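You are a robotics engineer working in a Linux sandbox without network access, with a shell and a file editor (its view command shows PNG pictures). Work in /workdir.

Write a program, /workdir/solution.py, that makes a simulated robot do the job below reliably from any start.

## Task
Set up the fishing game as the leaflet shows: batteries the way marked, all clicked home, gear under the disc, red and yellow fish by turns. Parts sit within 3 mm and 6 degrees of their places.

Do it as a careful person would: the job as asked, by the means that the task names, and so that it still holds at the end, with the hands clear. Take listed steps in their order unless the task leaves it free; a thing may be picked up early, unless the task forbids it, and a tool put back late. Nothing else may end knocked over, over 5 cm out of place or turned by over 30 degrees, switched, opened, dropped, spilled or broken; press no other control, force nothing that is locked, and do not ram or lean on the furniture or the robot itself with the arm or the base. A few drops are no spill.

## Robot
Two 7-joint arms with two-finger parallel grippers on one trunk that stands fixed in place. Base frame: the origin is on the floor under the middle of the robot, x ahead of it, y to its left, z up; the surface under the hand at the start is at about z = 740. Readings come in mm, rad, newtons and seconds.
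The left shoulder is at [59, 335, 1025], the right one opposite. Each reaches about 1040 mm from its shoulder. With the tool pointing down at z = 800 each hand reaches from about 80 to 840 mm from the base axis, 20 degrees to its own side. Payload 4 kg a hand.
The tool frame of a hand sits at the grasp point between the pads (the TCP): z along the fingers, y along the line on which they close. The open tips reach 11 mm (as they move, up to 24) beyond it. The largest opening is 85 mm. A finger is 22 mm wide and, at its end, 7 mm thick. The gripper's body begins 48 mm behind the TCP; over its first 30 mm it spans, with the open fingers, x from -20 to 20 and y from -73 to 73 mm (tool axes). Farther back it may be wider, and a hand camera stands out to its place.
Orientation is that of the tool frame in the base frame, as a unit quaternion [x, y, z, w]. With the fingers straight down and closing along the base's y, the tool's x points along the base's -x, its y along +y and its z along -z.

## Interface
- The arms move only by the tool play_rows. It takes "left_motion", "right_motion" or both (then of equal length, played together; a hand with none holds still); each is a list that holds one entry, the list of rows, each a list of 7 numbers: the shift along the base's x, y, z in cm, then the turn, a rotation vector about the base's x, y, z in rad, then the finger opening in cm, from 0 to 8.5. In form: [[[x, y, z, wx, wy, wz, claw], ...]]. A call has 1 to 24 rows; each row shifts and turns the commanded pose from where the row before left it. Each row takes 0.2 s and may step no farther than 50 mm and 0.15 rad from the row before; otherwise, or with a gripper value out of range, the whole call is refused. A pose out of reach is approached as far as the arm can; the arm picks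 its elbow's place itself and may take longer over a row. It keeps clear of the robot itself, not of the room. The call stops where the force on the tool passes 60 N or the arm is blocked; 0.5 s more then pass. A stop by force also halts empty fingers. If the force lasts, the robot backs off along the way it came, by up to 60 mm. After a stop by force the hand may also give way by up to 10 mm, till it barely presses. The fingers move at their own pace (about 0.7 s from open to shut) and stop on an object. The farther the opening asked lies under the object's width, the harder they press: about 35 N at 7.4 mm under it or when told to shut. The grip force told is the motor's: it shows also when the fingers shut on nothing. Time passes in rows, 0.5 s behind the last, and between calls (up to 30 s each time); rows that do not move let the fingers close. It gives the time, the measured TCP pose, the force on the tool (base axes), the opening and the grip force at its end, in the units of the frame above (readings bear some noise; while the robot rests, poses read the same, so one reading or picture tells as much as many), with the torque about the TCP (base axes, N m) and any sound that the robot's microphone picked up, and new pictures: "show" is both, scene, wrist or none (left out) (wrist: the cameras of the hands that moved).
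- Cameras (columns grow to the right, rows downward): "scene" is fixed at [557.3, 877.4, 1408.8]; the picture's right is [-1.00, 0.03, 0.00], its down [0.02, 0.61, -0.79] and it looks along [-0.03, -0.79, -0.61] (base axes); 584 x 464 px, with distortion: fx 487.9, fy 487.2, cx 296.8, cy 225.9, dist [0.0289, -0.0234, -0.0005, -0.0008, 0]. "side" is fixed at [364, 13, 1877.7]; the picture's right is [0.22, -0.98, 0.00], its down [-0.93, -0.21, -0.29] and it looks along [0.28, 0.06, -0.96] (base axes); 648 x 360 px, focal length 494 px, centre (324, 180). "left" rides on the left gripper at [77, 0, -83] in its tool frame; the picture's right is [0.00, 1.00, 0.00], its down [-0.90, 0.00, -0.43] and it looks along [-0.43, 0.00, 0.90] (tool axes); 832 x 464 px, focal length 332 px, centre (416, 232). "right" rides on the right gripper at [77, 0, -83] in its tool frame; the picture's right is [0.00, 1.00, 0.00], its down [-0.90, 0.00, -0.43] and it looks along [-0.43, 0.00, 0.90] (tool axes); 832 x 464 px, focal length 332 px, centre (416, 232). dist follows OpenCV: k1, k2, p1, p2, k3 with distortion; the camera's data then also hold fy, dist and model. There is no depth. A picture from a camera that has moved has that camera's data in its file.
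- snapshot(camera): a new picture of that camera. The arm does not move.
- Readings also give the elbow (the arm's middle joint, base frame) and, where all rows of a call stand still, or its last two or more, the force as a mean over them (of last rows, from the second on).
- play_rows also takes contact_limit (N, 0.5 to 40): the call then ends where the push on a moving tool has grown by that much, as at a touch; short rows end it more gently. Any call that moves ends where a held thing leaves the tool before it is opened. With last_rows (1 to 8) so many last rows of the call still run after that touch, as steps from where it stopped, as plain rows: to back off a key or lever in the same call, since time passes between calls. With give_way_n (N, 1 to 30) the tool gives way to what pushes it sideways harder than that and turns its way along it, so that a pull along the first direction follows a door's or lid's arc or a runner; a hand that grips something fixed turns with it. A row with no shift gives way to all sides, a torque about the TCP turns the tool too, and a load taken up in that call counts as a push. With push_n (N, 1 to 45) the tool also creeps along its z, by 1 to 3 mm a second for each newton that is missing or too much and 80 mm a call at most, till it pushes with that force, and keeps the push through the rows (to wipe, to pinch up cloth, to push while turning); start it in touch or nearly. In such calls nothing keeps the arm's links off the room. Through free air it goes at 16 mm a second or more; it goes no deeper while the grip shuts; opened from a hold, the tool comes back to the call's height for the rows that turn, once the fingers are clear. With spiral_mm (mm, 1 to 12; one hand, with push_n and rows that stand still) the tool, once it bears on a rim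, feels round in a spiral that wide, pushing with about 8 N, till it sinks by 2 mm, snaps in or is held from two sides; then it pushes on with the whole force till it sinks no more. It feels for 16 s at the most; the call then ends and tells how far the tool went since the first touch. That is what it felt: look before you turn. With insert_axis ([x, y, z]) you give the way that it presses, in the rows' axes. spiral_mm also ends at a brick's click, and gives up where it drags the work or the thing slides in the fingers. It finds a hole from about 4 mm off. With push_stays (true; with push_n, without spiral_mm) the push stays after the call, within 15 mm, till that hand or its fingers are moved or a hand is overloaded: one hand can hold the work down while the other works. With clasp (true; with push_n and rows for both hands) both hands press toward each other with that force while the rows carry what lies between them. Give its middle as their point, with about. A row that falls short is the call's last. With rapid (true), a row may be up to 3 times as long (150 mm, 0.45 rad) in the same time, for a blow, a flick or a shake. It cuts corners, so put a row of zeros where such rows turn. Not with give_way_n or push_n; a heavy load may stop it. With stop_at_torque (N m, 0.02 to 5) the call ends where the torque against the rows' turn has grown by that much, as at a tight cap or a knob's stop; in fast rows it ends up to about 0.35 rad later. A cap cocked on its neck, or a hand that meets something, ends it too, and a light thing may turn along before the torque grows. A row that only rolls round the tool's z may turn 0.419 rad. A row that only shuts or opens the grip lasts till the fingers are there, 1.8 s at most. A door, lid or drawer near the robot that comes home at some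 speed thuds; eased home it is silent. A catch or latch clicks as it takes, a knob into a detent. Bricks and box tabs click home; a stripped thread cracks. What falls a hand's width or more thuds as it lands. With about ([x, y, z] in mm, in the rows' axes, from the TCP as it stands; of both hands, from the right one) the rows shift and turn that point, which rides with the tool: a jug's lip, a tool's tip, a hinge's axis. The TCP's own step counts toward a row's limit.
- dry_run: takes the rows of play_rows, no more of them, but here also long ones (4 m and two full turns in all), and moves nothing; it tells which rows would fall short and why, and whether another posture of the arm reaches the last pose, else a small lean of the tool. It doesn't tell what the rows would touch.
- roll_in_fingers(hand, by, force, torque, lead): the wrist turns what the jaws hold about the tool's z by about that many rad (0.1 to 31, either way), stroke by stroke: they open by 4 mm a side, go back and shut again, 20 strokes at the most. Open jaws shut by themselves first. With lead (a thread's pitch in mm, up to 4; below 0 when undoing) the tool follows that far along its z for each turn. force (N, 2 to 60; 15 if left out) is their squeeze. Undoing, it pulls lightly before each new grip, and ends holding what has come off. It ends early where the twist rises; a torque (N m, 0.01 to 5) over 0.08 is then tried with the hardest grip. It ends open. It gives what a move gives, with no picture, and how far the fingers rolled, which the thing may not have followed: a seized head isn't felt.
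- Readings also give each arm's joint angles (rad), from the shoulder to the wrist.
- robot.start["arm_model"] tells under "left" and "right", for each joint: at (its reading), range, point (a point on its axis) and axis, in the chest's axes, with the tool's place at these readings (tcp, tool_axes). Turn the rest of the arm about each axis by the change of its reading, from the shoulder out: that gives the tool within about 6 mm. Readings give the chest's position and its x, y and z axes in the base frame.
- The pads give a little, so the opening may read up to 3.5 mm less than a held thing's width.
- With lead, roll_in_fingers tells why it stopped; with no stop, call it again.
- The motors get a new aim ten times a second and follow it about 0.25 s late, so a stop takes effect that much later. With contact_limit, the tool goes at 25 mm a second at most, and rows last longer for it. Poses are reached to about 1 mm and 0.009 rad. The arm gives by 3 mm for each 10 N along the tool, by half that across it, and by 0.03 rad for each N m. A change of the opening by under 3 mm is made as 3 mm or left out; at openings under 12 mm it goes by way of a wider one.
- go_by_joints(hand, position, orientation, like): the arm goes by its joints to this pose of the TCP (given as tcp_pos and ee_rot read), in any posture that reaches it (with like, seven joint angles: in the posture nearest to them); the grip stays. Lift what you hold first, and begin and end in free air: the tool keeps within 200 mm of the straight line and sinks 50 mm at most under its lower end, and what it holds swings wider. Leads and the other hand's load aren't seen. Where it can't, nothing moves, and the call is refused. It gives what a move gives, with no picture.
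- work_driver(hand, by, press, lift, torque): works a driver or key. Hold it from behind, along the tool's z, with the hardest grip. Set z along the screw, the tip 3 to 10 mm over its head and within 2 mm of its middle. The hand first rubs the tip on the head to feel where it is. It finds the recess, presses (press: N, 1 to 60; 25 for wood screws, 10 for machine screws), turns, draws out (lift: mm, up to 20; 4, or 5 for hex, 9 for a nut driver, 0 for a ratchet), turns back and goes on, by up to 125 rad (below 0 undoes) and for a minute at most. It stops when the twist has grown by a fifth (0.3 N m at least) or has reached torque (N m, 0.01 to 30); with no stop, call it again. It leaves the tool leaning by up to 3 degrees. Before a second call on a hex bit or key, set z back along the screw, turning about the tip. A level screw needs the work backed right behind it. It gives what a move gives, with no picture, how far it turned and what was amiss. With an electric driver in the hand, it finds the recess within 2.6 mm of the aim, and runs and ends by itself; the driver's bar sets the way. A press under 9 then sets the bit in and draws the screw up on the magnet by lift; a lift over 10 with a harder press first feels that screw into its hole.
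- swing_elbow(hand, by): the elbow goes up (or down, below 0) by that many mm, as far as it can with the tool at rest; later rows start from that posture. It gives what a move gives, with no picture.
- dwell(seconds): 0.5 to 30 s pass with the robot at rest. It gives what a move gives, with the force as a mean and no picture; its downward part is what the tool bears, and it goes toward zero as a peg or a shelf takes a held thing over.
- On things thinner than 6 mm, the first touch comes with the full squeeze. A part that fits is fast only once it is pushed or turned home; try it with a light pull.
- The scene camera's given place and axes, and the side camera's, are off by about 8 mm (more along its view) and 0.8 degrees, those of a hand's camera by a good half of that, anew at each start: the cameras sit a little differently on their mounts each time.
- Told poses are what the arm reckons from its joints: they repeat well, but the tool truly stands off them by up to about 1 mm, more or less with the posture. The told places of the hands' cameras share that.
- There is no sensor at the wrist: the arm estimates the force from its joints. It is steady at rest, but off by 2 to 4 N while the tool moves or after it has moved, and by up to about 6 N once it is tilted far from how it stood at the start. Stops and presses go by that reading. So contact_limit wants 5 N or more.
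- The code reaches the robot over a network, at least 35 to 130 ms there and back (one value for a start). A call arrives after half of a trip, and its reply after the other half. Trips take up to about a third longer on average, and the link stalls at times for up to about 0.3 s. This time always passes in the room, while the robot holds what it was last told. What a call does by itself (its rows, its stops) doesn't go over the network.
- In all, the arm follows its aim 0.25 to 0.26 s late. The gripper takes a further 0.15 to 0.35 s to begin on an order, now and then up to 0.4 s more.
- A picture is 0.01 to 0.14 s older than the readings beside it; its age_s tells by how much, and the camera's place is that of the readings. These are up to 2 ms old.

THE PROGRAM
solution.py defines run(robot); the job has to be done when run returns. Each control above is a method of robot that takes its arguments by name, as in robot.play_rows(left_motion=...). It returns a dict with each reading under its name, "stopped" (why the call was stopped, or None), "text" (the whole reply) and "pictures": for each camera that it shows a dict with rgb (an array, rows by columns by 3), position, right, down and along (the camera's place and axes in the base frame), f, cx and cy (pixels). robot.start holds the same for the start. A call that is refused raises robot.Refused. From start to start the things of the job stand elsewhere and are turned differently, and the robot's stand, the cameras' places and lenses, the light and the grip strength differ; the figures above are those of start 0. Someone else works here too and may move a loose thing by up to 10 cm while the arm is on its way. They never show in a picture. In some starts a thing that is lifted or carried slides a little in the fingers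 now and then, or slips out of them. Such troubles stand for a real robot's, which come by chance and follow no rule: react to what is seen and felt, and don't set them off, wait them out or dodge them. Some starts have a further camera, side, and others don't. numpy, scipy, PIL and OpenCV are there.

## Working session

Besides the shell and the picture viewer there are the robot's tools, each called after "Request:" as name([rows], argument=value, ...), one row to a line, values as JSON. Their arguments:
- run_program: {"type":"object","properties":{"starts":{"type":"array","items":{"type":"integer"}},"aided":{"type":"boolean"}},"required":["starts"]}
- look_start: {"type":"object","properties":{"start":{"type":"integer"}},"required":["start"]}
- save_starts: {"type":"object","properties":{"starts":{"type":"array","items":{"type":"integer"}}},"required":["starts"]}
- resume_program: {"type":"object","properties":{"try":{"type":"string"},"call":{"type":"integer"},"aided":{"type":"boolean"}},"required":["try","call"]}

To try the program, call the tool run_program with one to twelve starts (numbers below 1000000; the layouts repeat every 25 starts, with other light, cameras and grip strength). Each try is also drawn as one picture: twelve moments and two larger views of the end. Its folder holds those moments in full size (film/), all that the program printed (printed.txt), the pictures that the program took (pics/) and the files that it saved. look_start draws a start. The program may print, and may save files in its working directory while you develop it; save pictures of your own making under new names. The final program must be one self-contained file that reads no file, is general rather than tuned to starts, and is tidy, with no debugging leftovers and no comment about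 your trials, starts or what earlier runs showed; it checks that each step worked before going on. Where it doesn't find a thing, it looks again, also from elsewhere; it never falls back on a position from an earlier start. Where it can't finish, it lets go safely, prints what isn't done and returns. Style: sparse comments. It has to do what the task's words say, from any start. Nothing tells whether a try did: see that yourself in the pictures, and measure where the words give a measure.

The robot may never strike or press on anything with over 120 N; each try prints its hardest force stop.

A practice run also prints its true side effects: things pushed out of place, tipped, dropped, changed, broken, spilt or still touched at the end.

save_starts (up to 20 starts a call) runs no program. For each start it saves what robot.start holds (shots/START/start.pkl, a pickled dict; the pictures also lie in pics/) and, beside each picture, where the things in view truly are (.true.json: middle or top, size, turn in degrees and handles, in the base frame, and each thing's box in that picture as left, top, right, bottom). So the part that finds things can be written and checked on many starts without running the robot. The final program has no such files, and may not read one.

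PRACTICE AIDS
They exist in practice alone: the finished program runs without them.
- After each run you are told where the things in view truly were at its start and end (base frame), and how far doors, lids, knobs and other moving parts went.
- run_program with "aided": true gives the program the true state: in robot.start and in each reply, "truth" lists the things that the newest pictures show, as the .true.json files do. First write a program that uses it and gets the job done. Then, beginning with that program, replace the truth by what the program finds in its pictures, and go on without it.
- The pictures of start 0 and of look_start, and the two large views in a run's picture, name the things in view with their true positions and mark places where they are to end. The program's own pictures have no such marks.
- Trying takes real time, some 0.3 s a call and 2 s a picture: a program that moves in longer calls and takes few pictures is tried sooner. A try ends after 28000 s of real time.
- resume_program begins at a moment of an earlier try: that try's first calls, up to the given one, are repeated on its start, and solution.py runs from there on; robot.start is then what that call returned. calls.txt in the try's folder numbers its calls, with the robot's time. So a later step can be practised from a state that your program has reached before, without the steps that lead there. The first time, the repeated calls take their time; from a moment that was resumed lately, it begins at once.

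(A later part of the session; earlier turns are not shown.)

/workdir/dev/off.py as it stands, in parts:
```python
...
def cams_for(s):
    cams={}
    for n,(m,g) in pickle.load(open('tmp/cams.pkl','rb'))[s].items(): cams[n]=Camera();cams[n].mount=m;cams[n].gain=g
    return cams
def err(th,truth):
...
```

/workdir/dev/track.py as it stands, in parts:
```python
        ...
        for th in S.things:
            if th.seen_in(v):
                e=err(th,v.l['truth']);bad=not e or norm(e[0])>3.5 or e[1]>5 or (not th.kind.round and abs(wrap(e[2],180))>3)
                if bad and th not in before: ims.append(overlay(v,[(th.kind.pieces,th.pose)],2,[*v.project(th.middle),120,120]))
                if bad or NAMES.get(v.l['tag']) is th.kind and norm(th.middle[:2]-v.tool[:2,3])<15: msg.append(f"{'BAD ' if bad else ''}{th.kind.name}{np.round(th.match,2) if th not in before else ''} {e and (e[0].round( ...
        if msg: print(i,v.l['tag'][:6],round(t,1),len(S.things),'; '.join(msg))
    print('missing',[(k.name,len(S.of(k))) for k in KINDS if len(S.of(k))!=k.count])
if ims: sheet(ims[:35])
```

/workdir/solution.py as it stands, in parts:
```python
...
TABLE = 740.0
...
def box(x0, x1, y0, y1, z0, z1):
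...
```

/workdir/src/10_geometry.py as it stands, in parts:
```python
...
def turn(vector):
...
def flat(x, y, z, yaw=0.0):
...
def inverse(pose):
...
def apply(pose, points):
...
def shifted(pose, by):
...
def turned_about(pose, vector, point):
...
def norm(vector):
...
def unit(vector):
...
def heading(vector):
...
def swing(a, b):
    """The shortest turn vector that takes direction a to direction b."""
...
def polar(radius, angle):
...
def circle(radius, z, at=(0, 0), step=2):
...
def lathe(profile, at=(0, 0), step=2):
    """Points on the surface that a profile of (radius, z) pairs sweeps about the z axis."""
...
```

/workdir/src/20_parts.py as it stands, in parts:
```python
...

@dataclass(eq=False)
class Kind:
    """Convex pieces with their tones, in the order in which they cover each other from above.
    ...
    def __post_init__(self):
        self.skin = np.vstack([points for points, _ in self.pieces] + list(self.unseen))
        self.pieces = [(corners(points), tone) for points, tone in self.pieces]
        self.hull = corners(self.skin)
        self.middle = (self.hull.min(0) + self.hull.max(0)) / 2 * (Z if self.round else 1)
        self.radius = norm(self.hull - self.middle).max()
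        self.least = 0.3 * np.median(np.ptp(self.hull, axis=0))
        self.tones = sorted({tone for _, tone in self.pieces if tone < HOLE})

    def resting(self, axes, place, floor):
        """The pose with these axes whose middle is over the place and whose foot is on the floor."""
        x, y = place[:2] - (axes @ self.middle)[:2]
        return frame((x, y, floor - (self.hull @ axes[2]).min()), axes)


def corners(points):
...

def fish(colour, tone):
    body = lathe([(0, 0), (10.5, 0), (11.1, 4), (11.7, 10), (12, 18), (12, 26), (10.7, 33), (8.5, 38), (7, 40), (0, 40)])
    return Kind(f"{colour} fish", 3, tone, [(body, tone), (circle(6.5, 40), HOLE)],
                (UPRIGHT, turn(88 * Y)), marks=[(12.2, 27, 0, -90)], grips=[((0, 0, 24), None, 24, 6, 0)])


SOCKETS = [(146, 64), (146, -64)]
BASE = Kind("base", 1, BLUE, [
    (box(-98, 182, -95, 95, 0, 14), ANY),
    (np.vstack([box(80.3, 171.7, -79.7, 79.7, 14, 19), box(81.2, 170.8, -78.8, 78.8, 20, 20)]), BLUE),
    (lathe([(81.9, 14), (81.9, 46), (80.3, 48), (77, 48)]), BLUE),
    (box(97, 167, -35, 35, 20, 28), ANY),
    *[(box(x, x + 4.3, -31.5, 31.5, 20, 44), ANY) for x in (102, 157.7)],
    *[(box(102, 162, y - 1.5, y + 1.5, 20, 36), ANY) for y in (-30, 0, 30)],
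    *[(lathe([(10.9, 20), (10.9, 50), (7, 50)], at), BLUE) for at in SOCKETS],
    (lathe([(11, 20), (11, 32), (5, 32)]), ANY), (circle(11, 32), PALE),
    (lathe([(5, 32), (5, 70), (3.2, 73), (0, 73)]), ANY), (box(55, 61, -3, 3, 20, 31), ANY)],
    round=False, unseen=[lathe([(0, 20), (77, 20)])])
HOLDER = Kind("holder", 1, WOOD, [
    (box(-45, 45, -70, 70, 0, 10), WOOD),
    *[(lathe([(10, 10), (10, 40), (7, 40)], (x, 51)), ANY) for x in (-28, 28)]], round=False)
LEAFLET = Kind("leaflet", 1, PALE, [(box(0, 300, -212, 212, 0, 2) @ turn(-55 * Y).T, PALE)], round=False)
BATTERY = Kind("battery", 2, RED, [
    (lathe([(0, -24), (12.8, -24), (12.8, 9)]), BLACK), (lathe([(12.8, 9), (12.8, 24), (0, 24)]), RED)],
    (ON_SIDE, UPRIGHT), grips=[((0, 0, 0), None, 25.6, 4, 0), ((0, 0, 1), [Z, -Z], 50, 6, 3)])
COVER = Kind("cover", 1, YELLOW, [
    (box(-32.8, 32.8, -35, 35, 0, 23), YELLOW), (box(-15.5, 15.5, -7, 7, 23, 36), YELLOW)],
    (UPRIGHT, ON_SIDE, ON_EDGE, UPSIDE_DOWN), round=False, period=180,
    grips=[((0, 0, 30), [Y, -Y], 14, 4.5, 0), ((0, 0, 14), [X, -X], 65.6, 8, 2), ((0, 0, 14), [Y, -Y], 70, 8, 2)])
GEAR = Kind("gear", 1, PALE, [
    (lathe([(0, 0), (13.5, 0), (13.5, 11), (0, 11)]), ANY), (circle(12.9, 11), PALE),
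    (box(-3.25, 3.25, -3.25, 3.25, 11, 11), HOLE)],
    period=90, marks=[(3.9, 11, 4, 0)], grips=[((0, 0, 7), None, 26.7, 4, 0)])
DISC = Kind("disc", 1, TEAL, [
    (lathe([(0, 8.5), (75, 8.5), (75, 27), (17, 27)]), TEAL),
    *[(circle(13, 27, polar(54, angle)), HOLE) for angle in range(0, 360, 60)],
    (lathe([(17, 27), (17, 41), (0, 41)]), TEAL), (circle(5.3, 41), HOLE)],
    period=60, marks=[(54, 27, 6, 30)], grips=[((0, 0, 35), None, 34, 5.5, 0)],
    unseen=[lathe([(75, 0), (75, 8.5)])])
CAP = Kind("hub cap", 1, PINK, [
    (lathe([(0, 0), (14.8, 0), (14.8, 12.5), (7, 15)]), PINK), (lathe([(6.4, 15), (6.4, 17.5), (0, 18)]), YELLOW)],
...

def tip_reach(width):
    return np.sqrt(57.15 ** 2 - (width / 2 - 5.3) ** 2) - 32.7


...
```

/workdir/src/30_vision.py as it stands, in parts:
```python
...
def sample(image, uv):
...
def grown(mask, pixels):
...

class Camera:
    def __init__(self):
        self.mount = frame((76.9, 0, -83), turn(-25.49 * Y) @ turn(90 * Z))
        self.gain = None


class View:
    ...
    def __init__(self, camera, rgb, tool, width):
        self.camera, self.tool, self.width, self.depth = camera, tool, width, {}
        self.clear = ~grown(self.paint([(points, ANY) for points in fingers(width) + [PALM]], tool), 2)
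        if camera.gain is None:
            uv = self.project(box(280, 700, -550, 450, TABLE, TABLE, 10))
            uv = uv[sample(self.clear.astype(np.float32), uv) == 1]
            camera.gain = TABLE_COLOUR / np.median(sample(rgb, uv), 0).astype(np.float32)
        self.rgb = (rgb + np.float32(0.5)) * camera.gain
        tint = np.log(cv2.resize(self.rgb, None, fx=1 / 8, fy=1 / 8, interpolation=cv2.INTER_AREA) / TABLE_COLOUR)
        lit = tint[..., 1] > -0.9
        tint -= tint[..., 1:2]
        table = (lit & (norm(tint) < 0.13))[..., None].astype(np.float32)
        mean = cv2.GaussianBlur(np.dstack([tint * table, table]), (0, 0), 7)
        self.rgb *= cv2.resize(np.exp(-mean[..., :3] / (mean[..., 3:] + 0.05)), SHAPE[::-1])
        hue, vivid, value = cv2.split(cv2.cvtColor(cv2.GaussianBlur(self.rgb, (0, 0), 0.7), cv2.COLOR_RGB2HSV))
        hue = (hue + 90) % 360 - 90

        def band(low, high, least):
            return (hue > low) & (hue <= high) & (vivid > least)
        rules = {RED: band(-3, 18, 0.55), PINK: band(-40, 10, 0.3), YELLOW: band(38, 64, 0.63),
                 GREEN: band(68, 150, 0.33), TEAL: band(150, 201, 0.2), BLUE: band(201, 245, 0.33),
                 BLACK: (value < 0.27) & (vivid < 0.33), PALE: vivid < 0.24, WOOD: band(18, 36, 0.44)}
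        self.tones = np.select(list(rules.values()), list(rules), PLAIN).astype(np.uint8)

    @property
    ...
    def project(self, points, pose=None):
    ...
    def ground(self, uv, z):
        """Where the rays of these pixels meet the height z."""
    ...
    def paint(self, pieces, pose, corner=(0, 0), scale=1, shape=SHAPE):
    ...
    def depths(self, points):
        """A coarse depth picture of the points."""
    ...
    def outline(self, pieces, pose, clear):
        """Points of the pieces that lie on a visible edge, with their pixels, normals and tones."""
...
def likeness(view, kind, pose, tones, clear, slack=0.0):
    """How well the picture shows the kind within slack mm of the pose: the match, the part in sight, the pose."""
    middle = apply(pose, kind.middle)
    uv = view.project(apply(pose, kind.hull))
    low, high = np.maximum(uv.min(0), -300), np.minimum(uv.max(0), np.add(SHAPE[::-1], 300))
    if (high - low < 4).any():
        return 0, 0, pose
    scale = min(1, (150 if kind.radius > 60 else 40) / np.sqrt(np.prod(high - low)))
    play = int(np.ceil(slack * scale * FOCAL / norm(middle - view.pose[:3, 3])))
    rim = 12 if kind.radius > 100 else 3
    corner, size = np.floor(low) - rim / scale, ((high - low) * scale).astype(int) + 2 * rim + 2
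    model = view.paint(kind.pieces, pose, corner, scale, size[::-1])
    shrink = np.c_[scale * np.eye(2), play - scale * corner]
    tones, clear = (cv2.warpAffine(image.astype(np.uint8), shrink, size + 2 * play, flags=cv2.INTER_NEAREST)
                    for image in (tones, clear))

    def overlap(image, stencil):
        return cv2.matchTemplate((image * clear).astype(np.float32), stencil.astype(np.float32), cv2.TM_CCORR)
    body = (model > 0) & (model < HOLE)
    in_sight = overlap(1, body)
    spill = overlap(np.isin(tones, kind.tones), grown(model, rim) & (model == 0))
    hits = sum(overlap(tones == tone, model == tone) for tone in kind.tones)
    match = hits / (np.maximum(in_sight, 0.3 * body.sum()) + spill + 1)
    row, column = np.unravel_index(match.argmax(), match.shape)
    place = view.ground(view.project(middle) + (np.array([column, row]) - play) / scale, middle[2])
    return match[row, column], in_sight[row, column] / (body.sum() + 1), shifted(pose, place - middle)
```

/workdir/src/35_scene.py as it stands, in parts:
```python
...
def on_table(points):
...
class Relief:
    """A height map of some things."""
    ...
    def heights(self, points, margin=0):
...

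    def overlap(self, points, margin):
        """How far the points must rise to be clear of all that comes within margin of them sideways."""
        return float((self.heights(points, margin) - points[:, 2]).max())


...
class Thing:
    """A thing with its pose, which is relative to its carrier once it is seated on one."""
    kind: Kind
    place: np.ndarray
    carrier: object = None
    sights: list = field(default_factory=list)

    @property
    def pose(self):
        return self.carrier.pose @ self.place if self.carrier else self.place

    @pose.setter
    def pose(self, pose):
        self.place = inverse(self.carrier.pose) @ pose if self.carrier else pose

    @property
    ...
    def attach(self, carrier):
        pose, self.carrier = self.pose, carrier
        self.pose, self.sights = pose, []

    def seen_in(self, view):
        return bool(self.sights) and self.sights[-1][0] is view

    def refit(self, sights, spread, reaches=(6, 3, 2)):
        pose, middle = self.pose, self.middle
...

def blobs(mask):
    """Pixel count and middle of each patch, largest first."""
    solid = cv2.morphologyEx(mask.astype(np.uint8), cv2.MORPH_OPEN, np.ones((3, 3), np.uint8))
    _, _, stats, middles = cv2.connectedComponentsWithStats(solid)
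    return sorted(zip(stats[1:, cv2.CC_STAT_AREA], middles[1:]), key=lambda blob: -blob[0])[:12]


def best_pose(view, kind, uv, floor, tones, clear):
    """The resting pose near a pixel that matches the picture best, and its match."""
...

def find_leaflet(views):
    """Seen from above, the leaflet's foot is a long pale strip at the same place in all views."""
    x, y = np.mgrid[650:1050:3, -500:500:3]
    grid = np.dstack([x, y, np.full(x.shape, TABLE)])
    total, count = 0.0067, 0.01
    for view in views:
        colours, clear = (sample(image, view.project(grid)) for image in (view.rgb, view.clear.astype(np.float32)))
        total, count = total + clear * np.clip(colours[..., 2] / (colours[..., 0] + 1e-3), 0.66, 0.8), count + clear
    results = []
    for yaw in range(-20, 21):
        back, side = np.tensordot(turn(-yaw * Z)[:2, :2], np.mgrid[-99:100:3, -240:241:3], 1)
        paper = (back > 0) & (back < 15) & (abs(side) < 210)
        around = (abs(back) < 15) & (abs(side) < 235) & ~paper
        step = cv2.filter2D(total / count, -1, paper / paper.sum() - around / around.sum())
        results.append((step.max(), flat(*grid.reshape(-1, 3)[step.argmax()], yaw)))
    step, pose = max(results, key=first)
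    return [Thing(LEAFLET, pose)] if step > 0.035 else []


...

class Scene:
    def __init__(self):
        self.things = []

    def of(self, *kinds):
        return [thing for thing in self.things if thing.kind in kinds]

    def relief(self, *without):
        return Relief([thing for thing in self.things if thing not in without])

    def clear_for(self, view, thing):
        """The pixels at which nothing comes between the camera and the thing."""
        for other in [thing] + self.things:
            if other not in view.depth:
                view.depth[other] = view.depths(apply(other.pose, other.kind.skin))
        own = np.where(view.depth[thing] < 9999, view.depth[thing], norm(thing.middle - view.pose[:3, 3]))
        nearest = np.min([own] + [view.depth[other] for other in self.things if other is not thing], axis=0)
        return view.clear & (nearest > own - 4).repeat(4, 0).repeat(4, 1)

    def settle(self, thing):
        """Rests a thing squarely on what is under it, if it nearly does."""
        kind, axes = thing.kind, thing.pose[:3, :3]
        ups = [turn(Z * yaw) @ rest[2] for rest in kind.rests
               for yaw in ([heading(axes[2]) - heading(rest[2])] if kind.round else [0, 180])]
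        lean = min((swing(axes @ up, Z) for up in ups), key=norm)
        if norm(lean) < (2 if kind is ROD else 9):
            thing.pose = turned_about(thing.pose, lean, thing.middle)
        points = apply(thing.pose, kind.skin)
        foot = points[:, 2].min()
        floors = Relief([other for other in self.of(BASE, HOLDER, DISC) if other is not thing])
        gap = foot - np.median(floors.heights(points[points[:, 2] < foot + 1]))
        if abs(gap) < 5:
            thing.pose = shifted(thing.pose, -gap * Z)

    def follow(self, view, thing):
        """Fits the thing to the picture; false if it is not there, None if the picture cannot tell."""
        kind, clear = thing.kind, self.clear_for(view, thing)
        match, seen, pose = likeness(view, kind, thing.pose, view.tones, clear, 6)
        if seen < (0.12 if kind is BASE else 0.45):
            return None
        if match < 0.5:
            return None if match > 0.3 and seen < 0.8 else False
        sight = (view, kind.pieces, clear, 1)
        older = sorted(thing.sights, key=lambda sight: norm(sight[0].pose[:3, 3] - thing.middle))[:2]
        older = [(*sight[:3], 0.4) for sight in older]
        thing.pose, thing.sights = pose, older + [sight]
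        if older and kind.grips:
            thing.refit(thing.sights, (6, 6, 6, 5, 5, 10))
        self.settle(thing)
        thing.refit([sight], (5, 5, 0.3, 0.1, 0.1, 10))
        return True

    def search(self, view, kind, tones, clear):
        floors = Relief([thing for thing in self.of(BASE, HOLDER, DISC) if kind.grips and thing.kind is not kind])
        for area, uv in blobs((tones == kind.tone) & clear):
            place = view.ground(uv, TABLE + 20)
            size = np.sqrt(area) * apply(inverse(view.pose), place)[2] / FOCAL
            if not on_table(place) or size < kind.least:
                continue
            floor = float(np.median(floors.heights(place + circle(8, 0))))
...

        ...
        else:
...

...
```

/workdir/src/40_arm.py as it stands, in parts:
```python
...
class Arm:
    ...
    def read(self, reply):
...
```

View /workdir/tmp/a.png

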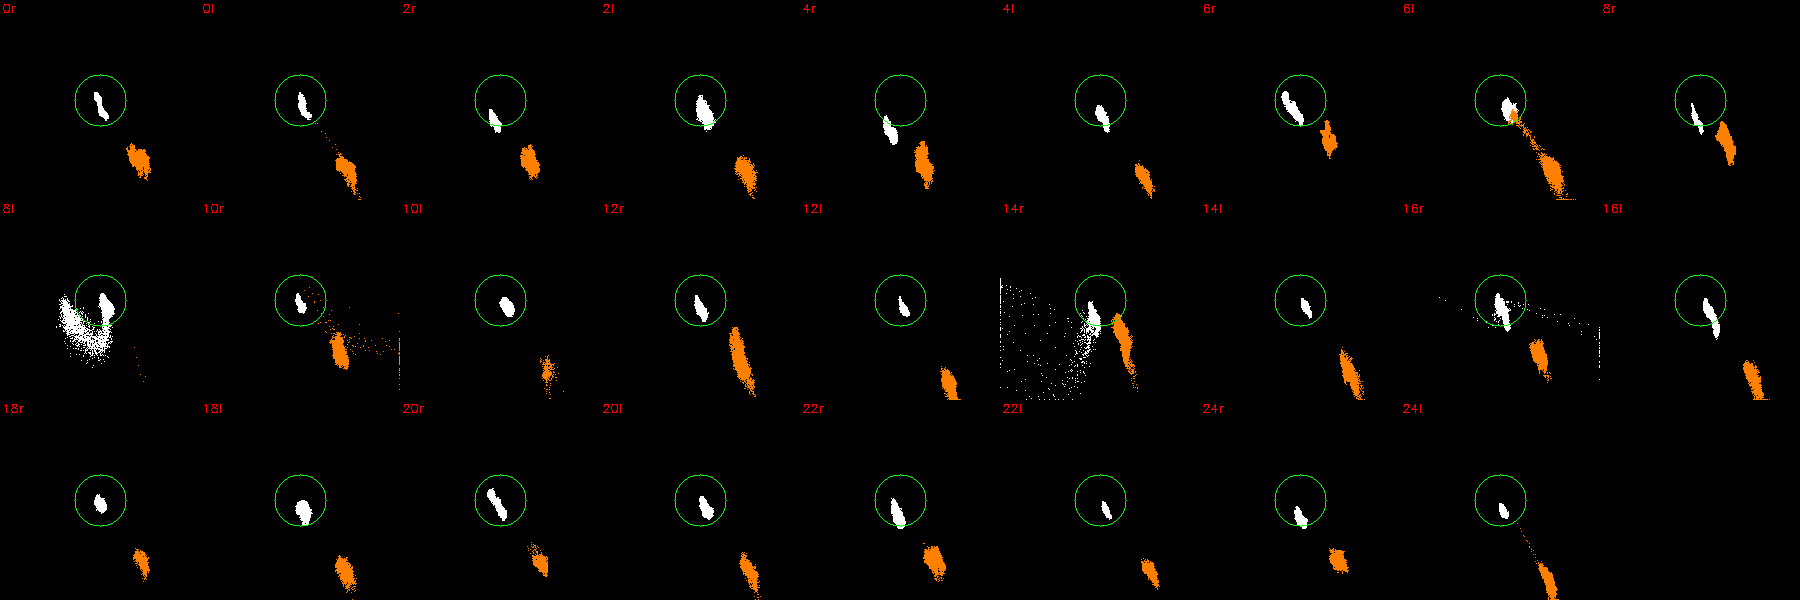

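```bash
cd /workdir && cat > dev/ed.py <<'E'
def sub(f,*pairs):
    f=__import__('glob').glob(f'src/{f}*')[0];s=open(f).read()
    for p in pairs:
        if len(p)==3:
            a=s.index(p[0]);b=s.index(p[1],a) if p[1] else len(s);s=s[:a]+p[2]+s[b:]
        else:
            assert s.count(p[0])==1,(s.count(p[0]),p[0]);s=s.replace(*p)
    open(f,'w').write(s)
E
python3 - <<'E'
exec(open('dev/ed.py').read())
sub('30',('        if camera.gain is None:','        hue, vivid','''        rgb = rgb + np.float32(0.5)
        if camera.gain is None:
            uv = self.project(box(280, 800, -550, 450, TABLE, TABLE, 10))
            colours = sample(rgb, uv[sample(self.clear.astype(np.float32), uv) == 1])
            tints = np.log(colours / colours[:, 1:2])
            typical = colours[norm(tints - np.median(tints, 0)) < 0.12]
            camera.gain = TABLE_COLOUR / typical.mean(0)
        self.rgb = balanced(rgb * camera.gain)
'''),('class Camera:','''def balanced(rgb):
    """Evens out the drift of the table's tint across a picture, and the picture's brightness."""
    shade = np.log(cv2.resize(rgb, None, fx=1 / 8, fy=1 / 8, interpolation=cv2.INTER_AREA) / TABLE_COLOUR)
    tint = shade - shade[..., 1:2]
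    table = (shade[..., 1] > -0.9) & (abs(tint @ (1, 0, 0.3)) < 0.05) & (abs(tint[..., 2] + 0.02) < 0.11)
    mean = cv2.GaussianBlur(np.dstack([tint * table[..., None], table]), (0, 0), 7)
    level = shade[..., 1][table].sum() / (table.sum() + 300)
    return rgb * cv2.resize(np.exp(-mean[..., :3] / (mean[..., 3:] + 0.05) - float(level)), SHAPE[::-1])


class Camera:'''),
('        rules = {','        self.tones','''        rules = {RED: band(-3, 18, 0.55), PINK: band(-40, 10, 0.3),
                 YELLOW: band(38, 64, 0.63) | band(45, 64, 0.4) & (value > 0.6),
                 GREEN: band(68, 150, 0.33), TEAL: band(150, 201, 0.2), BLUE: band(201, 245, 0.33),
                 BLACK: (value < 0.3) & (vivid < 0.33), PALE: vivid < 0.24, WOOD: band(18, 35, 0.39)}
'''),
("(150 if kind.radius > 60 else 40)","(120 if kind.radius > 45 else 40)"),("rim = 12 if","rim = 10 if"))
sub('20',('@dataclass(eq=False)\nclass Kind','    def resting','''def paleness(rgb):
    return rgb.min(-1) / (rgb.max(-1) + 1e-3)


def greyness(rgb):
    return np.clip(paleness(rgb), 0.66, 0.8) * 5


def darkness(rgb):
    return -np.log(rgb.mean(-1) + 0.03)


@dataclass(eq=False)
class Kind:
    """Convex pieces with their tones, in the order in which they cover each other from above.

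    Patches are pieces that show without a sharp outline. Marks are points at which a cue is
    high; they tell the turn about z where the outline does not. Grips are (point, closing
    directions or None for any across z, width, how far the tips reach past the point, cost).
    """
    name: str
    count: int
    tone: int
    pieces: list
    rests: tuple = (UPRIGHT,)
    round: bool = True
    period: float = 360
    patches: tuple = ()
    marks: np.ndarray = None
    cue: object = darkness
    grips: tuple = ()

    def __post_init__(self):
        self.skin = np.vstack([points for points, _ in [*self.pieces, *self.patches]])
        self.pieces, self.patches = ([(corners(points), tone) for points, tone in group]
                                     for group in (self.pieces, self.patches))
        self.hull = corners(self.skin)
        self.middle = (self.hull.min(0) + self.hull.max(0)) / 2 * (Z if self.round else 1)
        self.radius = norm(self.hull - self.middle).max()
        self.tones = sorted({tone for _, tone in self.pieces if tone < HOLE})
        self.spins = np.arange(0, self.period, 1.5 if self.round else 180)

'''),('def fish(','def tip_reach','''def fish(colour, tone):
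    body = lathe([(0, 0), (10.5, 0), (11.1, 4), (11.7, 10), (12, 18), (12, 26), (10.7, 33), (8.5, 38), (7, 40), (0, 40)])
    eyes = [(*polar(11.6, angle + aside), 30.5) for angle in (-125, -55) for aside in range(-15, 16, 5)]
    return Kind(f"{colour} fish", 3, tone, [(body, tone), (circle(6.5, 40), ANY)], (UPRIGHT, turn(88 * Y)),
                marks=np.array(eyes), cue=paleness, grips=[((0, 0, 24), None, 24, 6, 0)])


SOCKETS = [(146, 64), (146, -64)]
TUBES = [(-28, 51), (28, 51)]
POCKETS = [polar(54, angle) for angle in range(0, 360, 60)]
REEL = lathe([(0, 2.5), (9, 2.5), (9, 10.5), (0, 10.5)]) @ turn(90 * X).T + 75 * Z
BASE = Kind("base", 1, BLUE, [
    (np.vstack([box(80.3, 171.7, -79.7, 79.7, 14, 19), box(81.2, 170.8, -78.8, 78.8, 20, 20)]), BLUE),
    (lathe([(81.9, 14), (81.9, 46), (80.3, 48), (77, 48)]), BLUE),
    (box(97, 167, -35, 35, 20, 28), ANY),
    *[(box(x, x + 4.3, -31.5, 31.5, 20, 44), ANY) for x in (102, 157.7)],
    *[(box(102, 162, y - 1.5, y + 1.5, 20, 36), ANY) for y in (-30, 0, 30)],
    *[(lathe([(10.9, 20), (10.9, 50), (7, 50)], at), BLUE) for at in SOCKETS],
    (lathe([(11, 20), (11, 32), (5, 32)]), ANY), (circle(11, 32), PALE),
    (lathe([(5, 32), (5, 70), (3.2, 73), (0, 73)]), ANY), (box(55, 61, -3, 3, 20, 31), ANY)],
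    round=False, patches=[(box(-98, 182, -95, 95, 14, 14), WOOD), (lathe([(0, 20), (77, 20)]), BLUE),
                          (box(106, 158, -28, 28, 20, 20), PALE)])
HOLDER = Kind("holder", 1, WOOD, [
    (box(-45, 45, -70, 70, 0, 10), WOOD), *[(lathe([(10, 10), (10, 40), (8, 40)], at), ANY) for at in TUBES]],
    round=False, marks=np.vstack([circle(radius, 40, at) for at in TUBES for radius in (2, 6)]))
LEAFLET = Kind("leaflet", 1, PALE, [(box(0, 300, -212, 212, 0, 2) @ turn(-55 * Y).T, ANY)], round=False)
BATTERY = Kind("battery", 2, RED, [
    (lathe([(0, -24), (12.8, -24), (12.8, 9)]), BLACK), (lathe([(12.8, 9), (12.8, 24), (0, 24)]), RED)],
    (ON_SIDE, UPRIGHT), grips=[((0, 0, 0), None, 25.6, 4, 0), ((0, 0, 1), [Z, -Z], 50, 6, 3)])
COVER = Kind("cover", 1, YELLOW, [
    (box(-32.8, 32.8, -35, 35, 0, 23), YELLOW), (box(-15.5, 15.5, -7, 7, 23, 36), YELLOW)],
    (UPRIGHT, ON_SIDE, ON_EDGE, UPSIDE_DOWN), round=False, period=180,
    grips=[((0, 0, 30), [Y, -Y], 14, 4.5, 0), ((0, 0, 14), [X, -X], 65.6, 8, 2), ((0, 0, 14), [Y, -Y], 70, 8, 2)])
GEAR = Kind("gear", 1, PALE, [
    (lathe([(0, 0), (13.5, 0), (13.5, 11), (0, 11)]), ANY), (circle(12.9, 11), PALE),
    (box(-3.25, 3.25, -3.25, 3.25, 11, 11), HOLE)],
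    period=90, marks=box(-2.8, 2.8, -2.8, 2.8, 11, 11, 1), grips=[((0, 0, 7), None, 26.7, 4, 0)])
DISC = Kind("disc", 1, TEAL, [
    (lathe([(0, 8.5), (75, 8.5), (75, 27), (17, 27)]), TEAL), *[(circle(13, 27, at), HOLE) for at in POCKETS],
    (lathe([(17, 27), (17, 41), (0, 41)]), TEAL), (circle(5.3, 41), HOLE)],
    period=60, marks=np.vstack([circle(11, 27, at, 8) for at in POCKETS]), grips=[((0, 0, 35), None, 34, 5.5, 0)],
    patches=[(lathe([(75, 0), (75, 8.5)]), GREEN)])
CAP = Kind("hub cap", 1, PINK, [
    (lathe([(0, 0), (14.8, 0), (14.8, 12.5), (7, 15)]), PINK), (lathe([(6.4, 15), (6.4, 17.5), (0, 18)]), YELLOW)],
    (UPRIGHT, ON_SIDE, UPSIDE_DOWN), grips=[((0, 0, 7), None, 29.7, 4, 0)])
ROD = Kind("rod", 2, GREEN, [
    (lathe([(0, 0), (5.9, 0), (5.9, 62), (3.35, 66)]), GREEN), (lathe([(3.35, 66), (2.3, 140), (0, 140)]), GREEN),
    (REEL, ANY), (lathe([(3.5, 98), (3.5, 109)], (5, 0)), ANY)],
    (UPRIGHT, ON_EDGE), marks=REEL[::5], cue=greyness,
    grips=[((0, 0, 128), None, 5.4, 14, 0), ((0, 0, 50), None, 11.8, 4, 2)])
RED_FISH, YELLOW_FISH = fish("red", RED), fish("yellow", YELLOW)
FLOORS = [BASE, DISC, HOLDER, COVER]
KINDS = [*FLOORS, BATTERY, CAP, RED_FISH, YELLOW_FISH, ROD, GEAR]


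'''))
sub('35',('''    sights: list = field(default_factory=list)
''','''    sights: list = field(default_factory=list)
    votes: np.ndarray = 0
'''),("self.pose, self.sights = pose, []","self.pose, self.sights, self.votes = pose, [], 0"),
('''

def blobs(''','''
    def spin(self, view, clear):
        """Turns the thing about its z to where its marks have shown best."""
        kind = self.kind
        marks = kind.marks @ turn(kind.spins[:, None] * Z).transpose(0, 2, 1)
        uv = view.project(apply(self.pose, marks))
        cue, seen = kind.cue(sample(view.rgb, uv)), sample(clear.astype(np.float32), uv)
        eye = apply(inverse(self.pose), view.pose[:3, 3]) - kind.marks.mean(0)
        if kind.cue is paleness:
            seen = seen * np.clip(5 * (marks * (1, 1, 0.08) / 12) @ unit(eye) - 0.5, 0, 1)
        if seen.max() > 0.5:
            self.votes = self.votes + (seen * (cue - np.median(cue[seen > 0.5]) - 0.1)).sum(1) / norm(eye) ** 3
            best = self.votes.argmax()
            self.place, self.votes = self.place @ flat(0, 0, 0, kind.spins[best]), np.roll(self.votes, -best)


def blobs('''),
('class Scene:',None,'''class Scene:
    def __init__(self):
        self.things = []

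    def of(self, *kinds):
        return [thing for thing in self.things if thing.kind in kinds]

    def relief(self, *without):
        return Relief([thing for thing in self.things if thing not in without])

    def floors(self, kind):
        """The relief of what a thing of this kind may lie on."""
        things = [thing for thing in self.of(*FLOORS) if kind.grips and thing.kind is not kind]
        key = np.round([thing.pose[:3] * (50, 50, 50, 0.3) for thing in things]).tobytes()
        if key not in self.kept:
            self.kept = {**dict(list(self.kept.items())[-4:]), key: Relief(things)}
        return self.kept[key]

    kept = {}

    def clear_for(self, view, thing):
        """The pixels at which nothing comes between the camera and the thing."""
        for other in [thing] + self.things:
            if other not in view.depth:
                view.depth[other] = view.depths(apply(other.pose, other.kind.skin))
        own = np.where(view.depth[thing] < 9999, view.depth[thing], norm(thing.middle - view.pose[:3, 3]))
        nearest = np.min([own] + [view.depth[other] for other in self.things if other is not thing], axis=0)
        return view.clear & (nearest > own - 4).repeat(4, 0).repeat(4, 1)

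    def settle(self, thing):
        """Rests a thing squarely on what is under it, if it nearly does."""
        kind, axes = thing.kind, thing.pose[:3, :3]
        ups = [turn(Z * yaw) @ rest[2] for rest in kind.rests
               for yaw in ([heading(axes[2]) - heading(rest[2])] if kind.round else [0, 180])]
        lean = min((swing(axes @ up, Z) for up in ups), key=norm)
        if norm(lean) < (2 if kind is ROD else 9):
            thing.pose = turned_about(thing.pose, lean, thing.middle)
        gap = self.floors(kind).gap(apply(thing.pose, kind.skin))
        if abs(gap) < 5:
            thing.pose = shifted(thing.pose, -gap * Z)

    def follow(self, view, thing):
        """Fits the thing to the picture; false if it is not there, None if the picture cannot tell."""
        kind, clear = thing.kind, self.clear_for(view, thing)
        match, seen, pose = likeness(view, kind, thing.pose, view.tones, clear, 6)
        if seen < (0.12 if kind is BASE else 0.45):
            return None
        if match < 0.5:
            return None if match > 0.3 and seen < 0.8 else False
        if kind is COVER and seen > 0.8:
            other, _, crosswise = likeness(view, kind, pose @ flat(0, 0, 0, 90), view.tones, clear, 4)
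            pose = crosswise if other > match + 0.01 else pose
        sight = (view, kind.pieces, clear, 1)
        older = sorted(thing.sights, key=lambda sight: norm(sight[0].pose[:3, 3] - thing.middle))[:2]
        older = [(*sight[:3], 0.4) for sight in older]
        thing.pose, thing.sights = pose, older + [sight]
        if older and kind.grips:
            thing.refit(thing.sights, (6, 6, 6, 5, 5, 10))
        self.settle(thing)
        if kind.marks is not None:
            thing.refit([sight], (5, 5, 0.1, 0.1, 0.1, 1), (6, 3))
            thing.spin(view, clear)
        thing.refit([sight], (5, 5, 0.3, 0.1, 0.1, 10))
        return True

    def search(self, view, kind, tones, clear):
        for area, uv in blobs((tones == kind.tone) & clear):
            place = view.ground(uv, TABLE + 20)
            size = np.sqrt(area) * apply(inverse(view.pose), place)[2] / FOCAL
            if not on_table(place) or size < 0.3 * np.median(np.ptp(kind.hull, axis=0)):
                continue
            match, pose = best_pose(view, kind, uv, TABLE, tones, clear)
            gap = self.floors(kind).gap(apply(pose, kind.skin))
            if gap < -3 and match > 0.3:
                match, pose = best_pose(view, kind, uv, TABLE - gap, tones, clear)
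            thing = Thing(kind, pose)
            if match < 0.5 or not self.follow(view, thing):
                continue
            match, seen, _ = likeness(view, kind, thing.pose, tones, thing.sights[-1][2] & clear)
            thing.match = match, seen
            if match + 0.15 * (seen - 1) > 0.68 and (kind is not GEAR or shows_bore(view, thing.pose)):
                self.things.append(thing)
                self.explain(view, thing, tones, clear)

    def explain(self, view, thing, tones, clear):
        """Takes a known thing out of the picture."""
        pieces = thing.kind.pieces + thing.kind.patches
        for tone in {tone for _, tone in pieces}:
            area = grown(view.paint([piece for piece in pieces if piece[1] == tone], thing.pose), 3)
            if thing.kind in FLOORS:
                tones[area & (tones == tone)] = PLAIN
            else:
                clear[area] = False

    def notice(self, view):
        """Brings the list of things up to date with a new picture."""
        for kind in KINDS:
            for thing in self.of(kind):
                if self.follow(view, thing) is False:
                    self.things.remove(thing)
        tones, clear = view.tones.copy(), view.clear.copy()
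        for thing in self.things:
            self.explain(view, thing, tones, clear)
        for kind in KINDS:
            if sum(thing.seen_in(view) for thing in self.of(kind)) < kind.count:
                self.search(view, kind, tones, clear)


'''),('''    def overlap(self''','''    def gap(self, points):
        """How high the lowest of the points are above what is under them."""
        foot = points[:, 2].min()
        return foot - float(np.median(self.heights(points[points[:, 2] < foot + 1])))

    def overlap(self'''),
('def find_leaflet','''def shows_bore(view, pose):
    bore, face = (sample(view.rgb, view.project(apply(pose, points))).mean()
                  for points in (box(-2, 2, -2, 2, 11, 11), circle(8, 11)))
    return bore < 0.75 * face


def find_leaflet'''))
E
python3 - <<'E'
s=open('/workdir/dev/off.py').read().replace(";cams[n].gain=g","");open('/workdir/dev/off.py','w').write(s)
s=open('/workdir/dev/track.py').read().replace("round(e[1]))}","round(e[1]),round(e[2]))}").replace("    print('missing'","    print('yaws',[(t.kind.name[:5],round(err(t,L[1]['truth'])[2])) for t in S.things if t.kind.marks is not None])\n    print('missing'");open('/workdir/dev/track.py','w').write(s)
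E
cd /workdir; python3 dev/track.py 0 7 10
```

```text
START 0 [881.  67.]
0 start 4.5 13 BAD base[0.92 0.84] ([7.3, -12.8, -13.9], 0, 2); BAD cover[0.92 1.  ] ([0.4, -3.3, -0.0], 0, 88); BAD hub cap[0.77 0.54] ([2.7, -3.7, -0.0], 0, 28)
1 start 1.0 13 BAD base ([6.1, 7.7, -14.0], 0, 0); BAD yellow fish ([-6.2, -4.9, 5.3], 0, -111)
4 in 0.4 14 BAD base ([1.8, -9.9, -13.9], 0, -1)
5 base 0.4 14 BAD base ([7.2, -9.7, -13.9], 0, -2)
6 base 0.3 14 BAD base ([3.1, 1.1, -13.9], 0, -2)
7 pond d 0.3 14 disc ([0.8, -1.3, 0.1], 0, 0)
8 red to 0.2 14 red fish ([1.2, -1.5, -0.0], 0, -7)
10 red to 0.2 14 red fish ([1.0, 0.2, -0.0], 0, -1)
11 in 2.2 14 BAD base ([0.3, 16.8, -13.9], 0, -2)
12 base 0.7 14 BAD base ([4.4, 7.2, -13.9], 0, 0)
13 base 0.4 14 BAD base ([0.7, 0.5, -14.0], 0, 0)
14 drive  0.8 15 gear ([-0.5, 0.2, 0.0], 0, -1); BAD rod[0.83 0.89] ([204.7, -62.4, -74.1], 90, -33)
15 toy fi 1.4 16 -rod; rod[0.79 0.96] ([-1.1, 0.4, -0.0], 0, 4)
16 toy fi 0.6 16 rod ([-0.4, 0.2, -0.0], 0, 2)
17 round  0.4 17 battery[0.8 1. ] ([-0.5, 0.9, -0.3], 1, 0)
18 round  0.2 17 BAD cover ([-0.1, 4.3, 0.1], 0, -89); battery ([0.1, 0.8, -0.3], 0, 2)
yaws [('disc', 0), ('holde', 0), ('red f', -63), ('red f', -1), ('red f', -3), ('yello', 2), ('yello', -92), ('yello', -1), ('gear', 0), ('rod', 0), ('rod', 3)]
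missing []
START 7 [869. 106.]
0 start 4.4 17 BAD base[0.89 0.77] ([10.8, -1.9, -13.9], 0, 0); BAD battery[0.8  0.97] ([2.2, 3.4, -0.2], 0, 0); BAD rod[0.77 0.53] ([6.1, -2.0, -10.0], 0, 119); BAD rod[0.72 0.78] ([-0.2, 4.9, -0.1], 0, 99)
1 start 0.7 16 LOSTrod; BAD base ([8.0, 7.7, -14.0], 0, 0); BAD battery ([4.3, -4.1, -7.3], 1, 0); BAD hub cap ([2.2, -0.7, -2.6], 11, -117); BAD rod ([2.1, -1.3, -14.8], 0, -162)
4 in 0.3 16 BAD base ([4.0, -6.6, -13.9], 0, 0)
5 base 0.3 16 BAD base ([-0.9, -1.4, -14.0], 0, 1)
6 base 0.5 16 BAD base ([0.6, 11.4, -13.9], 0, 1)
7 pond d 0.2 16 disc ([-0.1, 0.7, 0.1], 0, 0)
9 yellow 0.6 16 BAD base ([9.7, 7.2, -14.0], 0, 0); BAD yellow fish ([2.8, 2.2, -0.0], 0, -2)
11 in 1.0 16 LOSTbattery; BAD base ([1.3, 10.9, -14.0], 0, 0); BAD rod ([1.7, 2.2, -14.6], 0, -64)
12 base 0.6 16 BAD base ([3.0, 11.0, -13.9], 0, 0)
13 base 0.4 16 BAD base ([-0.2, -1.6, -14.0], 0, 0)
14 drive  0.1 16 gear ([-1.2, -0.6, 0.0], 0, 0)
15 toy fi 0.2 16 rod ([-0.6, -0.1, 0.0], 0, 0)
16 toy fi 0.2 16 rod ([-0.7, -0.4, 0.1], 0, 3)
17 round  0.5 17 BAD base ([10.5, -1.2, -13.9], 0, 2); battery[0.85 1.  ] ([-0.6, 0.3, -0.2], 0, 0)
18 round  0.1 17 battery ([-0.3, 0.2, -0.2], 1, 1)
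19 batter 0.6 17 BAD base ([15.1, 0.7, -14.0], 0, 0); cover ([-0.5, -0.4, -0.2], 0, 0)
20 hub ca 0.1 17 BAD base ([12.3, -2.8, -14.0], 0, 0); hub cap ([-0.2, -0.7, -0.1], 0, -115)
yaws [('disc', 0), ('holde', 0), ('red f', 2), ('red f', 2), ('red f', 3), ('yello', -74), ('yello', -2), ('yello', -10), ('rod', -4), ('gear', 0), ('rod', 3)]
missing []
START 10 [842. -23.]
0 start 4.8 10 BAD base[0.93 0.91] ([6.2, -12.9, -13.9], 0, 2)
1 start 2.8 15 BAD base ([8.6, 1.7, -13.9], 0, 0)
4 in 0.5 17 BAD base ([1.6, -14.8, -13.9], 0, -1)
5 base 0.2 17 BAD base ([0.3, -7.6, -14.0], 0, -2)
6 base 0.2 17 BAD base ([0.4, -0.8, -14.0], 0, -3)
7 pond d 0.2 17 disc ([0.3, 0.2, -0.1], 0, 0)
9 yellow 0.2 17 yellow fish ([1.1, 1.0, -0.0], 0, -4)
11 in 0.4 17 BAD base ([0.9, 9.2, -14.0], 0, -2)
12 base 0.4 17 BAD base ([5.1, 2.7, -13.9], 0, -1)
13 base 0.4 17 BAD base ([0.9, -5.3, -13.9], 0, -3)
14 drive  0.1 17 gear ([0.6, -0.7, 0.0], 0, 1)
15 toy fi 0.2 17 BAD base ([6.3, 1.6, -14.0], 0, -3); rod ([0.5, -0.5, -0.0], 0, 0)
16 toy fi 0.2 17 BAD base ([6.9, 7.4, -14.0], 0, -1); rod ([0.6, -0.2, 0.0], 0, 2)
17 round  0.2 17 battery ([0.4, -0.2, -0.2], 1, 2)
18 round  0.4 17 BAD base ([8.7, 4.1, -14.0], 0, -1); battery ([0.8, -1.3, -0.3], 0, 1)
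yaws [('disc', 0), ('red f', 74), ('red f', -2), ('red f', -3), ('yello', 2), ('yello', 2), ('holde', 0), ('yello', -7), ('rod', -1), ('rod', 4), ('gear', -1)]
missing []
```

View /workdir/tmp/a.png

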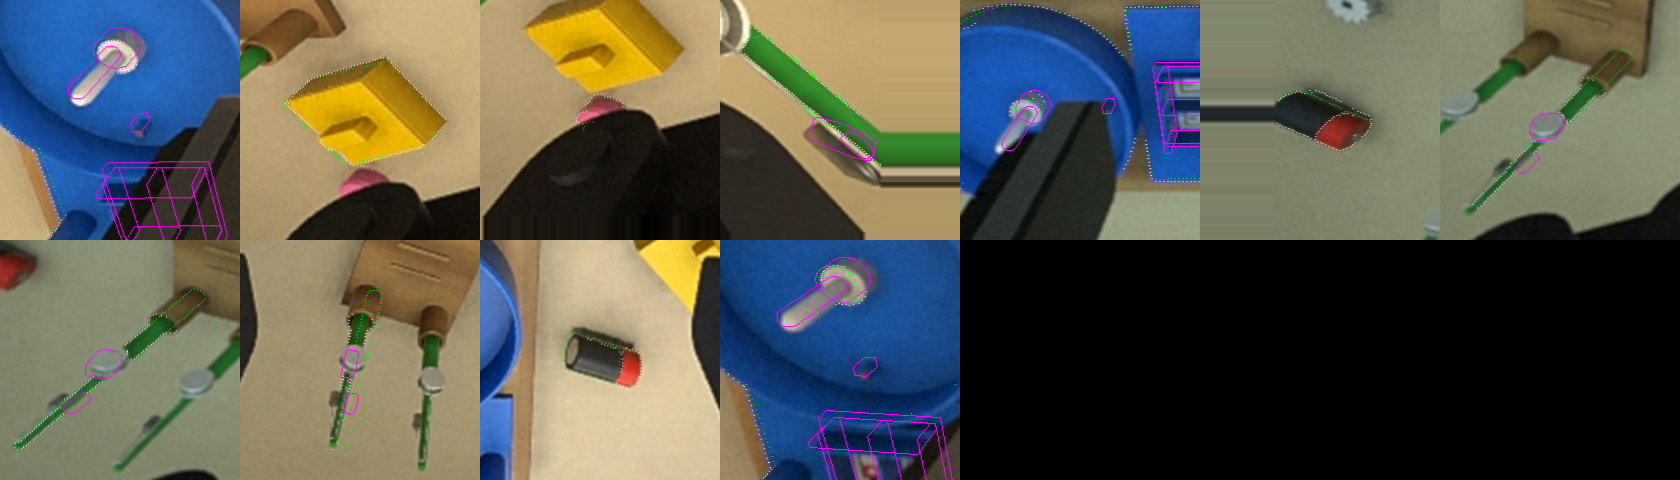

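```bash
cd /workdir && python3 - <<'E'
exec(open('dev/ed.py').read())
sub('20',("box(-98, 182, -95, 95, 14, 14), WOOD","box(-98, 182, -95, 95, 0, 14, 3), WOOD"),("box(97, 167, -35, 35, 20, 28)","box(97, 167, -35, 35, 20, 20)"))
sub('35',('''        if kind is COVER and seen''','''        self.settle(thing)''','''        distance = norm(view.pose[:3, 3] - thing.middle)
        if kind is COVER and seen > 0.8:
            other, _, crosswise = likeness(view, kind, pose @ flat(0, 0, 0, 90), view.tones, clear, 4)
            thing.votes += (match - other) * (seen - 0.8) / distance ** 3
            pose, thing.votes = crosswise if thing.votes < 0 else pose, abs(thing.votes)
        sight = (view, kind.pieces, clear, 1)
        thing.pose, thing.view = pose, view
        if kind.grips and distance < 280 and seen > 0.7:
            thing.sights = thing.sights[-2:] + [sight]
            if len(thing.sights) > 1:
                thing.refit(thing.sights, (6, 6, 4, 5, 5, 10))
'''),('''    def seen_in(self, view):
        return bool(self.sights) and self.sights[-1][0] is view

''',''),("    votes: np.ndarray = 0\n","    votes: np.ndarray = 0\n    view: View = None\n"),
("thing.seen_in(view)","thing.view is view"),("thing.sights[-1][2] & clear","self.clear_for(view, thing) & clear"),
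("if abs(gap) < 5:","if -15 < gap < 5:"),
('''    def explain(self''','''    def search_holder(self, view, tones, clear):
        """Rods that are not known elsewhere count as standing in the holder till it is seen empty."""
        for holder in self.of(HOLDER):
            for at in TUBES:
                rod = Thing(ROD, holder.pose @ flat(*at, 10))
                vacant = all(norm(other.middle - rod.middle) > 25 for other in self.of(ROD))
                found = vacant and self.follow(view, rod)
                if found or found is None and len(self.of(ROD)) < ROD.count:
                    rod.match = 0
                    self.things.append(rod)
                    self.explain(view, rod, tones, clear)

    def explain(self'''),
('''        for kind in KINDS:
            if sum(''','''        for kind in KINDS:
            if kind is ROD:
                self.search_holder(view, tones, clear)
            if sum('''))
E
sed -i 's/th.seen_in(v)/th.view is v/' dev/track.py; python3 dev/track.py 0 7 10 13 20 23 | grep -E "BAD|LOST|yaws|missing|START| -[a-z]"
```

```text
START 0 [881.  67.]
0 start 3.6 15 BAD cover[0.92 1.  ] ([0.4, -3.3, -0.0], 0, 88); BAD hub cap[0.77 0.54] ([2.7, -3.7, -0.0], 0, 28)
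1 start 0.4 15 BAD cover ([0.7, -3.1, 0.0], 0, -89); BAD yellow fish ([-0.1, 4.1, 0.0], 0, -112)
4 in 0.2 16 BAD cover ([-0.4, -3.1, -0.0], 0, -89)
5 base 0.2 16 BAD cover ([-1.5, -2.8, -0.0], 0, -89); BAD rod ([-0.7, -3.5, -0.0], 0, 8)
11 in 0.2 16 BAD cover ([-0.7, 4.2, 0.0], 0, -89)
yaws [('disc', 0), ('holde', 0), ('red f', -63), ('red f', 2), ('red f', 2), ('yello', -6), ('yello', -89), ('yello', -1), ('rod', 1), ('rod', 2), ('gear', 0)]
missing []
START 7 [869. 106.]
0 start 3.9 17 BAD battery[0.8  0.97] ([2.2, 3.4, -0.2], 0, 0); BAD rod0 ([0.8, 3.8, -0.1], 0, 23)
11 in 0.4 16 LOSTbattery
yaws [('disc', 0), ('holde', 0), ('red f', 4), ('red f', 1), ('red f', 2), ('yello', -74), ('yello', -3), ('yello', -4), ('rod', -5), ('rod', 0), ('gear', 1)]
missing []
START 10 [842. -23.]
5 base 0.2 17 BAD rod ([-2.0, -14.0, -0.1], 0, 12)
11 in 0.2 17 -rod
13 base 0.2 17 BAD rod ([-2.6, -6.2, 0.1], 0, 0)
yaws [('disc', 0), ('red f', 70), ('red f', 3), ('red f', -5), ('yello', 5), ('yello', 0), ('holde', -1), ('yello', -4), ('rod', 0), ('gear', -1), ('rod', 0)]
missing []
START 13 [ 869. -119.]
0 start 3.7 13 BAD cover[0.92 0.57] ([9.5, 2.9, 0.0], 0, -74)
yaws [('disc', 0), ('holde', 0), ('red f', -2), ('red f', -1), ('red f', -62), ('yello', -5), ('yello', -3), ('rod', -2), ('rod', 7), ('gear', 0), ('yello', 0)]
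missing []
START 20 [845. -17.]
0 start 4.1 13 BAD cover[0.97 0.86] ([1.1, -4.1, -0.0], 0, 1); BAD red fish[0.86 0.84] ([-2.4, -3.2, -0.0], 0, 107); BAD yellow fish[0.77 1.  ] ([-2.1, -2.9, 0.0], 0, -1); BAD gear[0.96 0.95] ([-0.1, -6.1, 0.0], 0, 2)
1 start 1.0 14 LOSTrod
11 in 0.6 15 LOSTbattery
15 toy fi 0.4 17 BAD rod ([-12.4, 1.1, 0.1], 0, 150)
16 toy fi 0.2 17 -rod
yaws [('disc', 0), ('holde', 0), ('red f', 3), ('red f', 1), ('yello', -1), ('yello', -3), ('yello', 5), ('gear', 1), ('red f', 2), ('rod', 40), ('rod', 3)]
missing []
START 23 [806. -86.]
0 start 3.9 12 BAD cover[0.95 0.61] ([-2.4, -0.4, 0.0], 0, 90)
3 out 0.5 16 LOSTrod
13 base 0.2 17 BAD holder None
yaws [('disc', 0), ('red f', 2), ('red f', -3), ('red f', 0), ('yello', 6), ('yello', 1), ('yello', -2), ('holde', 0), ('rod', 2), ('gear', 0), ('rod', 9)]
missing []
```

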